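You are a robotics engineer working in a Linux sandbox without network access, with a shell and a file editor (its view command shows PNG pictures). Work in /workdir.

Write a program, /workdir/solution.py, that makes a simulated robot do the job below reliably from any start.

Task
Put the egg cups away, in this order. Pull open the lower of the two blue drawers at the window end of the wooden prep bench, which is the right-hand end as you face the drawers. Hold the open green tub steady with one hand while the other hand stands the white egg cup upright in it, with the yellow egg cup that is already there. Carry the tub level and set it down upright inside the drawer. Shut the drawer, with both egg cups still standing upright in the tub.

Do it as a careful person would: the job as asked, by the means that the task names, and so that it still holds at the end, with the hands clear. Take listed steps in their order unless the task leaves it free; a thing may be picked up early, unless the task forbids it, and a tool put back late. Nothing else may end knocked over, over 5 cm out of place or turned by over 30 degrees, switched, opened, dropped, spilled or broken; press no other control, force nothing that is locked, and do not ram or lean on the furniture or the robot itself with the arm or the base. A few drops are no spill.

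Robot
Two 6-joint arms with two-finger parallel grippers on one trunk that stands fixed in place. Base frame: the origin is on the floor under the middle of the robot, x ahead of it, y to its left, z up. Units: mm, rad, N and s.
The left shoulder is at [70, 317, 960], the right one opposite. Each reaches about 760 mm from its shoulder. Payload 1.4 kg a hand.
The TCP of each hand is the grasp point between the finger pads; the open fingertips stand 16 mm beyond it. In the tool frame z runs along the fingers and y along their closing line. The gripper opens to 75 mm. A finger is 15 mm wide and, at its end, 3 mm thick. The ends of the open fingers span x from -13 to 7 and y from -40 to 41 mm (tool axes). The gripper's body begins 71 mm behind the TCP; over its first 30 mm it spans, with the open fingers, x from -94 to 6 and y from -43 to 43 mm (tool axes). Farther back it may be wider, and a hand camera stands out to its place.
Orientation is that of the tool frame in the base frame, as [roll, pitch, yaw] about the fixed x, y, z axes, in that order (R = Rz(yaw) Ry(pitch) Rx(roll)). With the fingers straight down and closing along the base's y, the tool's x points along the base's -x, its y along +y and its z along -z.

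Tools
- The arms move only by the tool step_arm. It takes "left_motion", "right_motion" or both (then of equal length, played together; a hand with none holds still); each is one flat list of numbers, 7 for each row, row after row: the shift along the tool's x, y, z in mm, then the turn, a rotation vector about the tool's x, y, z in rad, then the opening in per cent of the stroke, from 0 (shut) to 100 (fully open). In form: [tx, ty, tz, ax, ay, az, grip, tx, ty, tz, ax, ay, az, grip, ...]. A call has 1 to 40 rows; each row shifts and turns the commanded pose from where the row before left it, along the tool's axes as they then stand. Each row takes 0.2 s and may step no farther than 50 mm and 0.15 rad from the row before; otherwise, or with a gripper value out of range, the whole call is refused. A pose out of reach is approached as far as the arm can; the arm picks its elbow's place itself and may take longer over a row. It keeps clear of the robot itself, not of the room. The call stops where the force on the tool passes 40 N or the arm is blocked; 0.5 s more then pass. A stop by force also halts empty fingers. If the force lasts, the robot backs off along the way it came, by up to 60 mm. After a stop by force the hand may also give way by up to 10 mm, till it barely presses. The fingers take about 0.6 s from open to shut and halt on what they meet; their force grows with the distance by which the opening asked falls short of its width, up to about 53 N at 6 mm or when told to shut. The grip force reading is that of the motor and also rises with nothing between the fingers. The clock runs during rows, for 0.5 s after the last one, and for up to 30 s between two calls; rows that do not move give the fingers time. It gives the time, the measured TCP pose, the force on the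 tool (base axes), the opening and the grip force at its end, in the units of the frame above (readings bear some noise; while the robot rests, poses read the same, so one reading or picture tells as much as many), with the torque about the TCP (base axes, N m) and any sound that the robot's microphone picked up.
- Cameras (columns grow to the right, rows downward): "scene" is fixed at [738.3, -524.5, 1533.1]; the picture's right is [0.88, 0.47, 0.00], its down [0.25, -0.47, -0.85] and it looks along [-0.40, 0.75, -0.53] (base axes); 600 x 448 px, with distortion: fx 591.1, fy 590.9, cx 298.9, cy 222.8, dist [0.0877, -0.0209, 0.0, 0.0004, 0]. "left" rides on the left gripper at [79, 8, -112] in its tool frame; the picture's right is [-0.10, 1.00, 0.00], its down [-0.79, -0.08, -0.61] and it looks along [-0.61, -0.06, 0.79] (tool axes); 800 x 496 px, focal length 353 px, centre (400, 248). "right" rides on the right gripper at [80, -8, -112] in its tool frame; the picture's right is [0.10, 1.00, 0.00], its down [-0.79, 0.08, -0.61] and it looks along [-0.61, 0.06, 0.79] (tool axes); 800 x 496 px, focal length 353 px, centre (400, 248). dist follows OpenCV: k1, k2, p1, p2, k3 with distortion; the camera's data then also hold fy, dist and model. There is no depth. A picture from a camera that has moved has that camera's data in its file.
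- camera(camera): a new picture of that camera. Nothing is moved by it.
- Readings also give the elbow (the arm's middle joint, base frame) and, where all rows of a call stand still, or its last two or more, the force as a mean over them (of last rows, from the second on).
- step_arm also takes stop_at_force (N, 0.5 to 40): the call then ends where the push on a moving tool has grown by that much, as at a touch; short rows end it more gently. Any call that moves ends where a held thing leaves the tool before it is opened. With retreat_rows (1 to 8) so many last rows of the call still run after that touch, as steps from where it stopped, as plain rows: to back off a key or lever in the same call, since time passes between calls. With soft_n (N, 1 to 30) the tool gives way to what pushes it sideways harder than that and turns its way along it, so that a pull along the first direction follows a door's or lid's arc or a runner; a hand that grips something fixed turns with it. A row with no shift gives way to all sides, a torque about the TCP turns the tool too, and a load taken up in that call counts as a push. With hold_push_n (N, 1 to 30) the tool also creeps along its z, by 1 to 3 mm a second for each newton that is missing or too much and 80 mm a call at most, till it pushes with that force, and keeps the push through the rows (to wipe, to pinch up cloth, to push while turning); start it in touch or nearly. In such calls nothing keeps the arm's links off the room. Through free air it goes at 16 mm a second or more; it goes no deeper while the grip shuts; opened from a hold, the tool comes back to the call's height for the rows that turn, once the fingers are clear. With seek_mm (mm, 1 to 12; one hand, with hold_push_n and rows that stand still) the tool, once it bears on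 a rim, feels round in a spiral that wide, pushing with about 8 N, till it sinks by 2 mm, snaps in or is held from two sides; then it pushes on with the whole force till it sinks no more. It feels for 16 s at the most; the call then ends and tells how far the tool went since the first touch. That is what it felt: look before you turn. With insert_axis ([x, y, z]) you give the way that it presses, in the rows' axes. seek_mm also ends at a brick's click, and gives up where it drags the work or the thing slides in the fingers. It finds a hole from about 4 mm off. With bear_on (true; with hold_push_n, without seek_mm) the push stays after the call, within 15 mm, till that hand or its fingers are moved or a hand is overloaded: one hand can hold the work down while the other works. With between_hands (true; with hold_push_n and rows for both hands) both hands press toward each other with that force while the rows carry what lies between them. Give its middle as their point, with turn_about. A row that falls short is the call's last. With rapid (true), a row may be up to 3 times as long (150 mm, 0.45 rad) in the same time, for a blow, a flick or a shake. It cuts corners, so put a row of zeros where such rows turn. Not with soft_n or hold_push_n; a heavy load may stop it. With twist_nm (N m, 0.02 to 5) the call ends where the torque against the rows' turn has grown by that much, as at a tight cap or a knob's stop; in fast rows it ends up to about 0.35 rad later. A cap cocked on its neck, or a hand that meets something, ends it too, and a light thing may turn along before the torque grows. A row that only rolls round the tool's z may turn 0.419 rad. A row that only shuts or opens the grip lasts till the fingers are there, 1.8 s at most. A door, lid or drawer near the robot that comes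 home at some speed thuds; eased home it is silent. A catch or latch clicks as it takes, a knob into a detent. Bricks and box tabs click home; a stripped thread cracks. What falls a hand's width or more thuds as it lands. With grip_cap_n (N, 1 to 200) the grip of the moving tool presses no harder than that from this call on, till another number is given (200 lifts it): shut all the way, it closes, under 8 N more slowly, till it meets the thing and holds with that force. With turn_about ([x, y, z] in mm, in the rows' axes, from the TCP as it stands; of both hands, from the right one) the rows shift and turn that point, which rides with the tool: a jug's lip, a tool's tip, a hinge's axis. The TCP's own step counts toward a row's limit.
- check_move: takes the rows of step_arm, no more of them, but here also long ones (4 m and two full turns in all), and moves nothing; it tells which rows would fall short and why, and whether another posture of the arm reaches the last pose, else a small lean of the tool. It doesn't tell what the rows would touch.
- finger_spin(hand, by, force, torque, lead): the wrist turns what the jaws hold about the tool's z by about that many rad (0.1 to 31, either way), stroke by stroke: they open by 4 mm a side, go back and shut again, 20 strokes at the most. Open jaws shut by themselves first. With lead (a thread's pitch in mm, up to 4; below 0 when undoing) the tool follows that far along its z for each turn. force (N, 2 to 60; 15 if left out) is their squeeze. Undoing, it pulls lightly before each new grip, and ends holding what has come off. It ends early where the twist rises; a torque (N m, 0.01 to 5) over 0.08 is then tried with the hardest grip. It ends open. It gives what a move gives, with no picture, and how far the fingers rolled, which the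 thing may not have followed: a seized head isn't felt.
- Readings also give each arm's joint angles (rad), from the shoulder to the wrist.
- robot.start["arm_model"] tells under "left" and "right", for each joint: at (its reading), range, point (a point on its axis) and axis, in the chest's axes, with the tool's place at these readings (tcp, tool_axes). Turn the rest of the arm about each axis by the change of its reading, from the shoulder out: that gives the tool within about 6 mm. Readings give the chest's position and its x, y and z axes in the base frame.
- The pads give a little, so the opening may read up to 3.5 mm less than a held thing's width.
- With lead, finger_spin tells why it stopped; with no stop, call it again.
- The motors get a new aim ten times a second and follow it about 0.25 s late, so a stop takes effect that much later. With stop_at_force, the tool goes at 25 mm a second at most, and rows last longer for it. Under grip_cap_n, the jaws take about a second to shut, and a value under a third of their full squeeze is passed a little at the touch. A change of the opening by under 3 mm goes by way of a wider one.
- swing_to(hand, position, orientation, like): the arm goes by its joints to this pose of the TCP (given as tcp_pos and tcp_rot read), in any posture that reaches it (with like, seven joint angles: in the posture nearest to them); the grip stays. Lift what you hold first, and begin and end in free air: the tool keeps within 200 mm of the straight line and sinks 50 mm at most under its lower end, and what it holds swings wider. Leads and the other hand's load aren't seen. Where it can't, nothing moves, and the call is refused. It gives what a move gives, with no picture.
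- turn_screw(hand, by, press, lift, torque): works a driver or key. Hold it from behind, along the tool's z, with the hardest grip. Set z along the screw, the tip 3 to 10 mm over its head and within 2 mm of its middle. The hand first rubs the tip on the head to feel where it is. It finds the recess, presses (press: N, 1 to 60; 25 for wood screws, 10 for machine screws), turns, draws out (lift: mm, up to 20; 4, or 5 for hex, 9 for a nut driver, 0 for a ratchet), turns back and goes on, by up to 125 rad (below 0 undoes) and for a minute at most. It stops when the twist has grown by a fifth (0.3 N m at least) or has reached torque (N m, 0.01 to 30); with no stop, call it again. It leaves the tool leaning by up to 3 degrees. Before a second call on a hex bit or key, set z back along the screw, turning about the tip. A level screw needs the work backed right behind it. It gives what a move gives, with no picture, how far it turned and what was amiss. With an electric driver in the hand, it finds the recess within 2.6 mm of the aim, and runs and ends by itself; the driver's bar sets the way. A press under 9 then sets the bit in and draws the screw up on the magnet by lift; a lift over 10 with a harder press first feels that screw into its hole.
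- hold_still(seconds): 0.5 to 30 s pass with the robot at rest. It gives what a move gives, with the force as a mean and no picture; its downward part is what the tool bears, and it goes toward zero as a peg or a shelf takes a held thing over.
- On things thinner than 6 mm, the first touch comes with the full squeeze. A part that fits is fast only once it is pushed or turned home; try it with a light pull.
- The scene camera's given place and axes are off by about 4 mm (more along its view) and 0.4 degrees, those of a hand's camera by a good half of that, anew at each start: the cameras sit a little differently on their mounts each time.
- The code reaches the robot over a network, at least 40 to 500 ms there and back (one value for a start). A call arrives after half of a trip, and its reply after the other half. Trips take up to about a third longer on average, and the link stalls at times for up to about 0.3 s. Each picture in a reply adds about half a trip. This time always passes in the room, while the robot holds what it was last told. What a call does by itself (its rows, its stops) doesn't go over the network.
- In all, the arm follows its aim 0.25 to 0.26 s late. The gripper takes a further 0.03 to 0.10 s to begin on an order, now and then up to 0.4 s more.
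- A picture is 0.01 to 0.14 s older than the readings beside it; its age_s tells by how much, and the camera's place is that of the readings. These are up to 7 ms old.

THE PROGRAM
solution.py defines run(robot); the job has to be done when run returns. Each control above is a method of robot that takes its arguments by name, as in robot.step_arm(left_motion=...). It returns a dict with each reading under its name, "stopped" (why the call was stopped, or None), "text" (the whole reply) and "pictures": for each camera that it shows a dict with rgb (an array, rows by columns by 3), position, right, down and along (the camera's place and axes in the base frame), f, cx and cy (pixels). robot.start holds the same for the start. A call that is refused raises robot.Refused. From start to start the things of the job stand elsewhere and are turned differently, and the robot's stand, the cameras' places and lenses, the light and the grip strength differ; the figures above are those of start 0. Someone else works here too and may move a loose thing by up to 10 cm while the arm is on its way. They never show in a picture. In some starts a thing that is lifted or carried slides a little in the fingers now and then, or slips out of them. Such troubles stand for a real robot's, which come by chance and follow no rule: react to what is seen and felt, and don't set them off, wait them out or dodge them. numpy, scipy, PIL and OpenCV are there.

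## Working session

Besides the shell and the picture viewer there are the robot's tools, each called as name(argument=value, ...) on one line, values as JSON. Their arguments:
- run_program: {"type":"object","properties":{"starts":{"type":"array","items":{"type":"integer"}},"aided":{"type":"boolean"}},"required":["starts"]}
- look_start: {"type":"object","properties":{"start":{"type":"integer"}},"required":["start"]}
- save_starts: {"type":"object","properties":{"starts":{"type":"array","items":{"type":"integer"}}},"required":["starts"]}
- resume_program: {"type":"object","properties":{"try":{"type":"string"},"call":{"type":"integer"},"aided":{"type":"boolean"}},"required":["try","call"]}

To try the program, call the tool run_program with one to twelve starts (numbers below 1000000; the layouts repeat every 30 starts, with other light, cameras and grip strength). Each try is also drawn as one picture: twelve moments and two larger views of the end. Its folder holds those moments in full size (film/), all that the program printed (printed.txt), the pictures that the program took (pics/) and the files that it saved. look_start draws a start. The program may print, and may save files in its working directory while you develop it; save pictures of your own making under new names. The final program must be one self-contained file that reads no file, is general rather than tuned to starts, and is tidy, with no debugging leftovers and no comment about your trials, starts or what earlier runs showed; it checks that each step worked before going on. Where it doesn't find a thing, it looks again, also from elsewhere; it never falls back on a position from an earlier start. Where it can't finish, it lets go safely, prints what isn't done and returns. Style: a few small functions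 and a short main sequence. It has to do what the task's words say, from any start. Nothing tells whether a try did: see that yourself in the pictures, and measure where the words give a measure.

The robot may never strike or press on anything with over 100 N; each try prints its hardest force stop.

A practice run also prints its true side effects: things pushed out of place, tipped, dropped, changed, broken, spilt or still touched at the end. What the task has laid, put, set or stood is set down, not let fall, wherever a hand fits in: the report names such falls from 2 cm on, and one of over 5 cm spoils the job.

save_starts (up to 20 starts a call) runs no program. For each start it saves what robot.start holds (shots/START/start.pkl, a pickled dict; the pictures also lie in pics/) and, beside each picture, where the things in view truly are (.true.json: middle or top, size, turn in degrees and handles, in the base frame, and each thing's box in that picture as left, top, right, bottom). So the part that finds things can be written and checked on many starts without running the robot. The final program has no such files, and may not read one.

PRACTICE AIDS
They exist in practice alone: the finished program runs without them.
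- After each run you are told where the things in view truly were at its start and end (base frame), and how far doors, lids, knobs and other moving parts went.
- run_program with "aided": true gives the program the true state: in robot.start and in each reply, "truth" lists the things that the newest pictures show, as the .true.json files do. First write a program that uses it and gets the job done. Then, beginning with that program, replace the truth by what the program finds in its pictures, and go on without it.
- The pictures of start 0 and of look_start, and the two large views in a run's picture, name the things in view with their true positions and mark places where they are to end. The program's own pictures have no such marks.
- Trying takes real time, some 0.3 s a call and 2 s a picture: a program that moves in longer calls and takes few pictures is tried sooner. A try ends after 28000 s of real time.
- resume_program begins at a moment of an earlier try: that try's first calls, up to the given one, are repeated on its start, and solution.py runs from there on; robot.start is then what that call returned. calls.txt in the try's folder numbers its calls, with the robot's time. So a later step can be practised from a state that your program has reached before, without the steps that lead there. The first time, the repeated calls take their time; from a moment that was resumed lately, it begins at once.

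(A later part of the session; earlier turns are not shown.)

run_program(starts=[2010,2011,2012,2013,2014,2015,2016,2017,2018,2019,2020,2021], aided=false)

```text
start 2010: the program ran to its end; ended at 312 s after 130 calls; force stops 0; side effects: none; picture: runs/047_start2010/film.png
truly, at the start (base frame, mm): fourth lower bench drawer from the left middle [646.0, 503.0, 619.0], slid to 0.0 (shut 0.0, open 405.0); egg cup middle [516.0, 639.0, 898.0], turned 95.0 degrees; laundry pod tub middle [530.0, 417.0, 907.0], turned 135.0 degrees; pod tub top [530.0, 417.0, 884.0], turned 135.0 degrees; third upper bench drawer from the left middle [339.0, 810.0, 754.0], slid to 0.0 (shut 0.0, open 405.0); egg cup middle [559.0, 410.0, 902.0], turned 135.0 degrees; third lower bench drawer from the left middle [339.0, 810.0, 619.0], slid to -0.0 (shut 0.0, open 405.0); egg middle [522.0, 758.0, 913.0], turned -39.0 degrees; egg middle [571.0, 708.0, 913.0], turned -37.0 degrees
truly, at the end (base frame, mm): fourth lower bench drawer from the left middle [646.0, 503.0, 619.0], slid to -0.0 (shut 0.0, open 405.0)
truly, parts that move: fourth lower bench drawer from the left slides from 0 (shut) to 405 (open) mm: 0 at the start, 0 to 376.4 on the way, -0 at the end; third upper bench drawer from the left slides from 0 (shut) to 405 (open) mm: 0 at the start, 0 to 0 on the way, 0 at the end; third lower bench drawer from the left slides from 0 (shut) to 405 (open) mm: -0 at the start, -0 to -0 on the way, -0 at the end; fourth upper bench drawer from the left slides from 0 (shut) to 405 (open) mm: 0 at the start, 0 to 0 on the way, 0 at the end

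start 2011: the program ran to its end; ended at 275 s after 137 calls; force stops 0; side effects: ramekin broken; ramekin was dropped, not set down; picture: runs/047_start2011/film.png
truly, at the start (base frame, mm): fourth lower bench drawer from the left middle [712.0, -151.0, 619.0], slid to 0.0 (shut 0.0, open 405.0); egg cup middle [534.0, 141.0, 898.0], turned -120.0 degrees; laundry pod tub middle [570.0, -130.0, 907.0], turned 90.0 degrees; egg cup middle [585.0, -155.0, 902.0], turned 90.0 degrees; third upper bench drawer from the left middle [713.0, 283.0, 754.0], slid to 0.0 (shut 0.0, open 405.0); fourth upper bench drawer from the left middle [713.0, -151.0, 754.0], slid to 0.0 (shut 0.0, open 405.0); third lower bench drawer from the left middle [712.0, 283.0, 619.0], slid to -0.0 (shut 0.0, open 405.0); orange half middle [842.0, 258.0, 911.0], turned 90.0 degrees; orange half middle [842.0, 355.0, 911.0], turned 90.0 degrees; egg middle [805.0, 117.0, 913.0], turned -84.0 degrees
truly, at the end (base frame, mm): fourth lower bench drawer from the left middle [415.0, -151.0, 619.0], slid to 297.4 (shut 0.0, open 405.0); egg cup middle [-8757.0, 85239.0, -60013.0], turned -12.0 degrees; laundry pod tub middle [569.0, -131.0, 907.0], turned 90.0 degrees; pod tub top [569.0, -131.0, 884.0], turned 90.0 degrees; fourth lower bench drawer from the left top [471.0, -151.0, 598.0], turned -90.0 degrees; egg cup middle [584.0, -156.0, 902.0], turned 90.0 degrees
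truly, parts that move: fourth lower bench drawer from the left slides from 0 (shut) to 405 (open) mm: 0 at the start, 0 to 297.4 on the way, 297.4 at the end; third upper bench drawer from the left slides from 0 (shut) to 405 (open) mm: 0 at the start, 0 to 0 on the way, 0 at the end; fourth upper bench drawer from the left slides from 0 (shut) to 405 (open) mm: 0 at the start, 0 to 0 on the way, 0 at the end; third lower bench drawer from the left slides from 0 (shut) to 405 (open) mm: -0 at the start, -0 to -0 on the way, -0 at the end
Trying again: what the left hand held has slipped out
Trying again: the white egg cup is not where it was
Trying again: the white egg cup was not found
Trying again: the white egg cup is not where it was
Stopped: the white egg cup is not where it was. Not done: standing the egg cup in the tub, stowing the tub, shutting the drawer.

start 2012: the program ran to its end; ended at 260 s after 116 calls; force stops 0; side effects: none; picture: runs/047_start2012/film.png
truly, at the start (base frame, mm): fourth lower bench drawer from the left middle [762.0, -101.0, 619.0], slid to 0.0 (shut 0.0, open 405.0); egg cup middle [638.0, 166.0, 898.0], turned -106.0 degrees; laundry pod tub middle [620.0, -80.0, 907.0], turned 90.0 degrees; pod tub top [620.0, -80.0, 884.0], turned 90.0 degrees; egg cup middle [635.0, -105.0, 902.0], turned 90.0 degrees; third upper bench drawer from the left middle [763.0, 333.0, 754.0], slid to 0.0 (shut 0.0, open 405.0); fourth upper bench drawer from the left middle [763.0, -101.0, 754.0], slid to 0.0 (shut 0.0, open 405.0)
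truly, at the end (base frame, mm): fourth lower bench drawer from the left middle [762.0, -101.0, 619.0], slid to -0.0 (shut 0.0, open 405.0); egg cup middle [805.0, -79.0, 620.0], turned -172.0 degrees; laundry pod tub middle [808.0, -124.0, 625.0], turned 91.0 degrees
truly, parts that move: fourth lower bench drawer from the left slides from 0 (shut) to 405 (open) mm: 0 at the start, 0 to 347.3 on the way, -0 at the end; third upper bench drawer from the left slides from 0 (shut) to 405 (open) mm: 0 at the start, 0 to 0 on the way, 0 at the end; fourth upper bench drawer from the left slides from 0 (shut) to 405 (open) mm: 0 at the start, 0 to 0 on the way, 0 at the end

start 2013: the program ran to its end; ended at 256 s after 109 calls; force stops 0; side effects: none; picture: runs/047_start2013/film.png
truly, at the start (base frame, mm): fourth lower bench drawer from the left middle [762.0, -101.0, 619.0], slid to 0.0 (shut 0.0, open 405.0); egg cup middle [673.0, 224.0, 898.0], turned 132.0 degrees; laundry pod tub middle [620.0, -80.0, 907.0], turned 90.0 degrees; pod tub top [620.0, -80.0, 884.0], turned 90.0 degrees; egg cup middle [635.0, -105.0, 902.0], turned 90.0 degrees; third upper bench drawer from the left middle [763.0, 333.0, 754.0], slid to 0.0 (shut 0.0, open 405.0); fourth upper bench drawer from the left middle [763.0, -101.0, 754.0], slid to 0.0 (shut 0.0, open 405.0)
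truly, at the end (base frame, mm): fourth lower bench drawer from the left middle [762.0, -101.0, 619.0], slid to -0.0 (shut 0.0, open 405.0); egg cup middle [816.0, -74.0, 620.0], turned 61.0 degrees; laundry pod tub middle [819.0, -121.0, 625.0], turned 91.0 degrees
truly, parts that move: fourth lower bench drawer from the left slides from 0 (shut) to 405 (open) mm: 0 at the start, 0 to 356.1 on the way, -0 at the end; third upper bench drawer from the left slides from 0 (shut) to 405 (open) mm: 0 at the start, 0 to 0 on the way, 0 at the end; fourth upper bench drawer from the left slides from 0 (shut) to 405 (open) mm: 0 at the start, 0 to 0 on the way, 0 at the end

start 2014: the program ran to its end; ended at 257 s after 109 calls; force stops 0; side effects: none; picture: runs/047_start2014/film.png
truly, at the start (base frame, mm): fourth lower bench drawer from the left middle [762.0, -51.0, 619.0], slid to 0.0 (shut 0.0, open 405.0); egg cup middle [579.0, 291.0, 898.0], turned -85.0 degrees; laundry pod tub middle [620.0, -30.0, 907.0], turned 90.0 degrees; pod tub top [620.0, -30.0, 884.0], turned 90.0 degrees; egg cup middle [635.0, -55.0, 902.0], turned 90.0 degrees; third upper bench drawer from the left middle [763.0, 383.0, 754.0], slid to 0.0 (shut 0.0, open 405.0)
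truly, at the end (base frame, mm): fourth lower bench drawer from the left middle [762.0, -51.0, 619.0], slid to 0.3 (shut 0.0, open 405.0); egg cup middle [810.0, -22.0, 620.0], turned -166.0 degrees; laundry pod tub middle [814.0, -67.0, 625.0], turned 89.0 degrees
truly, parts that move: fourth lower bench drawer from the left slides from 0 (shut) to 405 (open) mm: 0 at the start, 0 to 341.8 on the way, 0.3 at the end; third upper bench drawer from the left slides from 0 (shut) to 405 (open) mm: 0 at the start, 0 to 0 on the way, 0 at the end; fourth upper bench drawer from the left slides from 0 (shut) to 405 (open) mm: 0 at the start, 0 to 0 on the way, 0 at the end

start 2015: the program ran to its end; ended at 286 s after 127 calls; force stops 0; side effects: none; picture: runs/047_start2015/film.png
truly, at the start (base frame, mm): fourth lower bench drawer from the left middle [610.0, 467.0, 619.0], slid to 0.0 (shut 0.0, open 405.0); egg cup middle [447.0, 564.0, 898.0], turned 121.0 degrees; laundry pod tub middle [495.0, 382.0, 907.0], turned 135.0 degrees; pod tub top [495.0, 382.0, 884.0], turned 135.0 degrees; third upper bench drawer from the left middle [304.0, 775.0, 754.0], slid to 0.0 (shut 0.0, open 405.0); egg middle [486.0, 723.0, 913.0], turned -39.0 degrees; third lower bench drawer from the left middle [303.0, 774.0, 619.0], slid to -0.0 (shut 0.0, open 405.0); orange half middle [413.0, 849.0, 911.0], turned 135.0 degrees; egg middle [536.0, 673.0, 913.0], turned -37.0 degrees; egg cup middle [523.0, 375.0, 902.0], turned 135.0 degrees; orange half middle [344.0, 917.0, 911.0], turned 135.0 degrees; egg middle [525.0, 761.0, 913.0], turned -30.0 degrees; egg tray middle [552.0, 735.0, 888.0], turned 135.0 degrees; small board middle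 [403.0, 912.0, 887.0], turned 135.0 degrees; juice glass middle [247.0, 984.0, 928.0], turned 135.0 degrees
truly, at the end (base frame, mm): fourth lower bench drawer from the left middle [610.0, 467.0, 619.0], slid to -0.0 (shut 0.0, open 405.0); water measure middle [604.0, 612.0, 918.0], turned 135.0 degrees; egg middle [536.0, 673.0, 913.0], turned -37.0 degrees; fourth upper bench drawer from the left middle [611.0, 468.0, 754.0], slid to 0.0 (shut 0.0, open 405.0); egg middle [486.0, 723.0, 913.0], turned -39.0 degrees
truly, parts that move: fourth lower bench drawer from the left slides from 0 (shut) to 405 (open) mm: 0 at the start, 0 to 366.1 on the way, -0 at the end; third upper bench drawer from the left slides from 0 (shut) to 405 (open) mm: 0 at the start, 0 to 0 on the way, 0 at the end; third lower bench drawer from the left slides from 0 (shut) to 405 (open) mm: -0 at the start, -0 to -0 on the way, -0 at the end; fourth upper bench drawer from the left slides from 0 (shut) to 405 (open) mm: 0 at the start, 0 to 0 on the way, 0 at the end

start 2016: the program ran to its end; ended at 285 s after 131 calls; force stops 0; side effects: none; picture: runs/047_start2016/film.png
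truly, at the start (base frame, mm): fourth lower bench drawer from the left middle [762.0, -101.0, 619.0], slid to 0.0 (shut 0.0, open 405.0); egg cup middle [681.0, 197.0, 898.0], turned 164.0 degrees; laundry pod tub middle [620.0, -80.0, 907.0], turned 90.0 degrees; pod tub top [620.0, -80.0, 884.0], turned 90.0 degrees; egg cup middle [635.0, -105.0, 902.0], turned 90.0 degrees; third upper bench drawer from the left middle [763.0, 333.0, 754.0], slid to 0.0 (shut 0.0, open 405.0); fourth upper bench drawer from the left middle [763.0, -101.0, 754.0], slid to 0.0 (shut 0.0, open 405.0)
truly, at the end (base frame, mm): fourth lower bench drawer from the left middle [762.0, -101.0, 619.0], slid to 0.5 (shut 0.0, open 405.0); egg cup middle [803.0, -73.0, 620.0], turned 93.0 degrees; laundry pod tub middle [804.0, -117.0, 625.0], turned 87.0 degrees
truly, parts that move: fourth lower bench drawer from the left slides from 0 (shut) to 405 (open) mm: 0 at the start, 0 to 338.8 on the way, 0.5 at the end; third upper bench drawer from the left slides from 0 (shut) to 405 (open) mm: 0 at the start, 0 to 0 on the way, 0 at the end; fourth upper bench drawer from the left slides from 0 (shut) to 405 (open) mm: 0 at the start, 0 to 0 on the way, 0 at the end
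Trying again: the white egg cup is not where it was

start 2017: the program ran to its end; ended at 264 s after 110 calls; force stops 0; side effects: none; picture: runs/047_start2017/film.png
truly, at the start (base frame, mm): fourth lower bench drawer from the left middle [812.0, -101.0, 619.0], slid to 0.0 (shut 0.0, open 405.0); egg cup middle [635.0, 224.0, 898.0], turned 126.0 degrees; laundry pod tub middle [670.0, -80.0, 907.0], turned 90.0 degrees; egg cup middle [685.0, -105.0, 902.0], turned 90.0 degrees; third upper bench drawer from the left middle [813.0, 333.0, 754.0], slid to 0.0 (shut 0.0, open 405.0)
truly, at the end (base frame, mm): fourth lower bench drawer from the left middle [812.0, -101.0, 619.0], slid to -0.0 (shut 0.0, open 405.0); egg cup middle [870.0, -73.0, 620.0], turned 53.0 degrees; laundry pod tub middle [872.0, -116.0, 625.0], turned 88.0 degrees
truly, parts that move: fourth lower bench drawer from the left slides from 0 (shut) to 405 (open) mm: 0 at the start, 0 to 362 on the way, -0 at the end; third upper bench drawer from the left slides from 0 (shut) to 405 (open) mm: 0 at the start, 0 to 0 on the way, 0 at the end; fourth upper bench drawer from the left slides from 0 (shut) to 405 (open) mm: 0 at the start, 0 to 0 on the way, 0 at the end

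start 2018: the program ran to its end; ended at 239 s after 108 calls; force stops 0; side effects: none; picture: runs/047_start2018/film.png
truly, at the start (base frame, mm): fourth lower bench drawer from the left middle [812.0, -51.0, 619.0], slid to 0.0 (shut 0.0, open 405.0); egg cup middle [687.0, 271.0, 898.0], turned -125.0 degrees; laundry pod tub middle [670.0, -30.0, 907.0], turned 90.0 degrees; egg cup middle [685.0, -55.0, 902.0], turned 90.0 degrees; third upper bench drawer from the left middle [813.0, 383.0, 754.0], slid to 0.0 (shut 0.0, open 405.0)
truly, at the end (base frame, mm): fourth lower bench drawer from the left middle [812.0, -51.0, 619.0], slid to 0.1 (shut 0.0, open 405.0); egg cup middle [881.0, -28.0, 620.0], turned 160.0 degrees; laundry pod tub middle [879.0, -70.0, 625.0], turned 89.0 degrees
truly, parts that move: fourth lower bench drawer from the left slides from 0 (shut) to 405 (open) mm: 0 at the start, 0 to 367.2 on the way, 0.1 at the end; third upper bench drawer from the left slides from 0 (shut) to 405 (open) mm: 0 at the start, 0 to 0 on the way, 0 at the end; fourth upper bench drawer from the left slides from 0 (shut) to 405 (open) mm: 0 at the start, 0 to 0 on the way, 0 at the end

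start 2019: the program ran to its end; ended at 243 s after 112 calls; force stops 0; side effects: none; picture: runs/047_start2019/film.png
truly, at the start (base frame, mm): fourth lower bench drawer from the left middle [712.0, -101.0, 619.0], slid to 0.0 (shut 0.0, open 405.0); egg cup middle [601.0, 160.0, 898.0], turned -116.0 degrees; laundry pod tub middle [570.0, -80.0, 907.0], turned 90.0 degrees; pod tub top [570.0, -80.0, 884.0], turned 90.0 degrees; egg cup middle [585.0, -105.0, 902.0], turned 90.0 degrees; third upper bench drawer from the left middle [713.0, 333.0, 754.0], slid to 0.0 (shut 0.0, open 405.0); fourth upper bench drawer from the left middle [713.0, -101.0, 754.0], slid to 0.0 (shut 0.0, open 405.0); third lower bench drawer from the left middle [712.0, 333.0, 619.0], slid to -0.0 (shut 0.0, open 405.0); egg middle [805.0, 167.0, 913.0], turned -84.0 degrees; orange half middle [842.0, 308.0, 911.0], turned 90.0 degrees
truly, at the end (base frame, mm): fourth lower bench drawer from the left middle [712.0, -101.0, 619.0], slid to -0.0 (shut 0.0, open 405.0); egg cup middle [736.0, -74.0, 620.0], turned 173.0 degrees; laundry pod tub middle [737.0, -119.0, 625.0], turned 89.0 degrees
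truly, parts that move: fourth lower bench drawer from the left slides from 0 (shut) to 405 (open) mm: 0 at the start, 0 to 289 on the way, -0 at the end; third upper bench drawer from the left slides from 0 (shut) to 405 (open) mm: 0 at the start, 0 to 0 on the way, 0 at the end; fourth upper bench drawer from the left slides from 0 (shut) to 405 (open) mm: 0 at the start, 0 to 0 on the way, 0 at the end; third lower bench drawer from the left slides from 0 (shut) to 405 (open) mm: -0 at the start, -0 to -0 on the way, -0 at the end

start 2020: the program ran to its end; ended at 247 s after 104 calls; force stops 0; side effects: none; picture: runs/047_start2020/film.png
truly, at the start (base frame, mm): fourth lower bench drawer from the left middle [762.0, -151.0, 619.0], slid to 0.0 (shut 0.0, open 405.0); egg cup middle [698.0, 172.0, 898.0], turned 119.0 degrees; laundry pod tub middle [620.0, -130.0, 907.0], turned 90.0 degrees; pod tub top [620.0, -130.0, 884.0], turned 90.0 degrees; egg cup middle [635.0, -155.0, 902.0], turned 90.0 degrees; third upper bench drawer from the left middle [763.0, 283.0, 754.0], slid to 0.0 (shut 0.0, open 405.0); fourth upper bench drawer from the left middle [763.0, -151.0, 754.0], slid to 0.0 (shut 0.0, open 405.0)
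truly, at the end (base frame, mm): fourth lower bench drawer from the left middle [762.0, -151.0, 619.0], slid to 0.3 (shut 0.0, open 405.0); egg cup middle [801.0, -123.0, 620.0], turned 46.0 degrees; laundry pod tub middle [800.0, -160.0, 625.0], turned 87.0 degrees
truly, parts that move: fourth lower bench drawer from the left slides from 0 (shut) to 405 (open) mm: 0 at the start, 0 to 340.9 on the way, 0.3 at the end; third upper bench drawer from the left slides from 0 (shut) to 405 (open) mm: 0 at the start, 0 to 0 on the way, 0 at the end; fourth upper bench drawer from the left slides from 0 (shut) to 405 (open) mm: 0 at the start, 0 to 0 on the way, 0 at the end

start 2021: the program ran to its end; ended at 277 s after 123 calls; force stops 0; side effects: none; picture: runs/047_start2021/film.png
truly, at the start (base frame, mm): fourth lower bench drawer from the left middle [681.0, 467.0, 619.0], slid to 0.0 (shut 0.0, open 405.0); egg cup middle [458.0, 583.0, 898.0], turned 92.0 degrees; laundry pod tub middle [566.0, 382.0, 907.0], turned 135.0 degrees; pod tub top [566.0, 382.0, 884.0], turned 135.0 degrees; third upper bench drawer from the left middle [374.0, 775.0, 754.0], slid to 0.0 (shut 0.0, open 405.0); third lower bench drawer from the left middle [374.0, 774.0, 619.0], slid to -0.0 (shut 0.0, open 405.0); egg middle [557.0, 723.0, 913.0], turned -39.0 degrees; orange half middle [484.0, 849.0, 911.0], turned 135.0 degrees
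truly, at the end (base frame, mm): fourth lower bench drawer from the left middle [681.0, 467.0, 619.0], slid to -0.0 (shut 0.0, open 405.0)
truly, parts that move: fourth lower bench drawer from the left slides from 0 (shut) to 405 (open) mm: 0 at the start, 0 to 384.2 on the way, -0 at the end; third upper bench drawer from the left slides from 0 (shut) to 405 (open) mm: 0 at the start, 0 to 0 on the way, 0 at the end; third lower bench drawer from the left slides from 0 (shut) to 405 (open) mm: -0 at the start, -0 to -0 on the way, -0 at the end; fourth upper bench drawer from the left slides from 0 (shut) to 405 (open) mm: 0 at the start, 0 to 0 on the way, 0 at the end
```

```bash
cd /workdir; ls runs/047_start2011 runs/047_start2011/pics runs/047_start2011/film; cat runs/047_start2011/printed.txt; cat runs/047_start2011/calls.txt | cut -c1-220
```

```text
runs/047_start2011:
calls.txt
film
film.png
pics
printed.txt
solution.py

runs/047_start2011/film:
00_0s.png
01_19s.png
02_40s.png
03_57s.png
04_71s.png
05_89s.png
06_113s.png
07_138s.png
08_166s.png
09_200s.png
10_236s.png
11_275s.png

runs/047_start2011/pics:
000_left.json
000_left.png
000_right.json
000_right.png
000_scene.json
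000_scene.png
004_left.json
004_left.png
005_right.json
005_right.png
008_right.json
008_right.png
010_right.json
010_right.png
023_right.json
023_right.png
038_scene.json
038_scene.png
040_right.json
040_right.png
044_right.json
044_right.png
054_right.json
054_right.png
058_right.json
058_right.png
061_left.json
061_left.png
063_left.json
063_left.png
066_left.json
066_left.png
068_left.json
068_left.png
079_left.json
079_left.png
081_left.json
081_left.png
084_left.json
084_left.png
086_left.json
086_left.png
089_left.json
089_left.png
092_left.json
092_left.png
096_left.json
096_left.png
100_left.json
100_left.png
102_left.json
102_left.png
104_left.json
104_left.png
107_left.json
107_left.png
109_left.json
109_left.png
113_left.json
113_left.png
116_left.json
116_left.png
119_left.json
119_left.png
121_left.json
121_left.png
123_left.json
123_left.png
126_left.json
126_left.png
129_left.json
129_left.png
132_left.json
132_left.png
136_left.json
136_left.png
138_left.json
138_left.png
141_left.json
141_left.png
143_left.json
143_left.png
145_left.json
145_left.png
149_left.json
149_left.png
152_left.json
152_left.png
Trying again: what the left hand held has slipped out
Trying again: the white egg cup is not where it was
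Trying again: the white egg cup was not found
Trying again: the white egg cup is not where it was
Stopped: the white egg cup is not where it was. Not done: standing the egg cup in the tub, stowing the tub, shutting the drawer.
1 3.0 s step_arm
2 6.1 s step_arm
3 6.2 s camera
4 7.0 s camera
5 12.1 s step_arm
6 12.2 s camera
7 15.6 s step_arm
8 15.7 s camera
9 18.7 s step_arm
10 20.5 s step_arm
11 27.5 s step_arm
12 29.5 s step_arm
13 31.5 s step_arm
14 33.7 s step_arm
15 36.6 s step_arm
16 39.8 s step_arm
17 39.9 s camera
18 42.7 s step_arm
19 45.0 s step_arm
20 46.0 s step_arm
21 47.6 s step_arm
22 51.1 s step_arm
23 53.1 s step_arm
24 54.7 s step_arm
25 56.9 s step_arm
26 59.5 s step_arm
27 63.4 s step_arm
28 63.5 s camera
29 67.2 s step_arm
30 67.3 s camera
31 70.5 s step_arm
32 71.5 s step_arm
33 71.6 s camera
34 75.3 s step_arm
35 76.3 s step_arm
36 77.4 s step_arm
37 78.4 s step_arm
38 80.0 s step_arm
39 81.8 s step_arm
40 83.6 s step_arm
41 83.7 s camera
42 89.4 s step_arm
43 90.4 s step_arm
44 90.5 s camera
45 94.5 s step_arm
46 94.6 s camera
47 98.8 s step_arm
48 98.9 s camera
49 101.9 s step_arm
50 102.0 s camera
51 104.2 s step_arm
52 104.3 s camera
53 107.3 s step_arm
54 108.4 s step_arm
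55 111.0 s step_arm
56 113.4 s step_arm
57 115.2 s step_arm
58 119.0 s step_arm
59 122.5 s step_arm
60 122.6 s camera
61 126.5 s step_arm
62 126.6 s camera
63 130.0 s step_arm
64 130.1 s camera
65 133.9 s step_arm
66 134.0 s camera
67 138.0 s step_arm
68 138.1 s camera
69 142.0 s step_arm
70 142.8 s step_arm
71 142.9 s camera
72 144.9 s step_arm
73 145.8 s step_arm
74 145.9 s camera
75 150.5 s step_arm
76 154.0 s step_arm
77 154.1 s camera
78 158.4 s step_arm
79 158.5 s camera
80 161.9 s step_arm
81 162.0 s camera
82 165.7 s step_arm
83 165.8 s camera
84 170.0 s step_arm
85 170.1 s camera
86 174.1 s step_arm
87 174.9 s step_arm
88 175.0 s camera
89 180.0 s step_arm
90 183.5 s step_arm
91 183.6 s camera
92 187.9 s step_arm
93 188.1 s camera
94 191.6 s step_arm
95 191.7 s camera
96 195.5 s step_arm
97 195.6 s camera
98 199.9 s step_arm
99 200.1 s camera
100 204.2 s step_arm
101 205.0 s step_arm
102 205.1 s camera
103 207.2 s step_arm
104 208.0 s step_arm
105 208.1 s camera
106 212.7 s step_arm
107 216.2 s step_arm
108 216.3 s camera
109 220.6 s step_arm
110 220.7 s camera
111 224.1 s step_arm
112 224.2 s camera
113 228.0 s step_arm
114 228.1 s camera
115 232.4 s step_arm
116 232.5 s camera
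117 236.2 s step_arm
118 237.1 s step_arm
119 237.2 s camera
120 238.8 s step_arm
121 239.6 s step_arm
122 239.7 s camera
123 244.2 s step_arm
124 249.4 s step_arm
125 250.5 s step_arm
126 252.7 s step_arm
127 253.8 s step_arm
128 255.6 s step_arm
129 257.4 s step_arm
130 259.2 s step_arm
131 261.0 s step_arm
132 262.8 s step_arm
133 264.8 s step_arm
134 267.3 s step_arm
135 269.9 s step_arm
136 273.7 s step_arm
137 274.8 s step_arm
```

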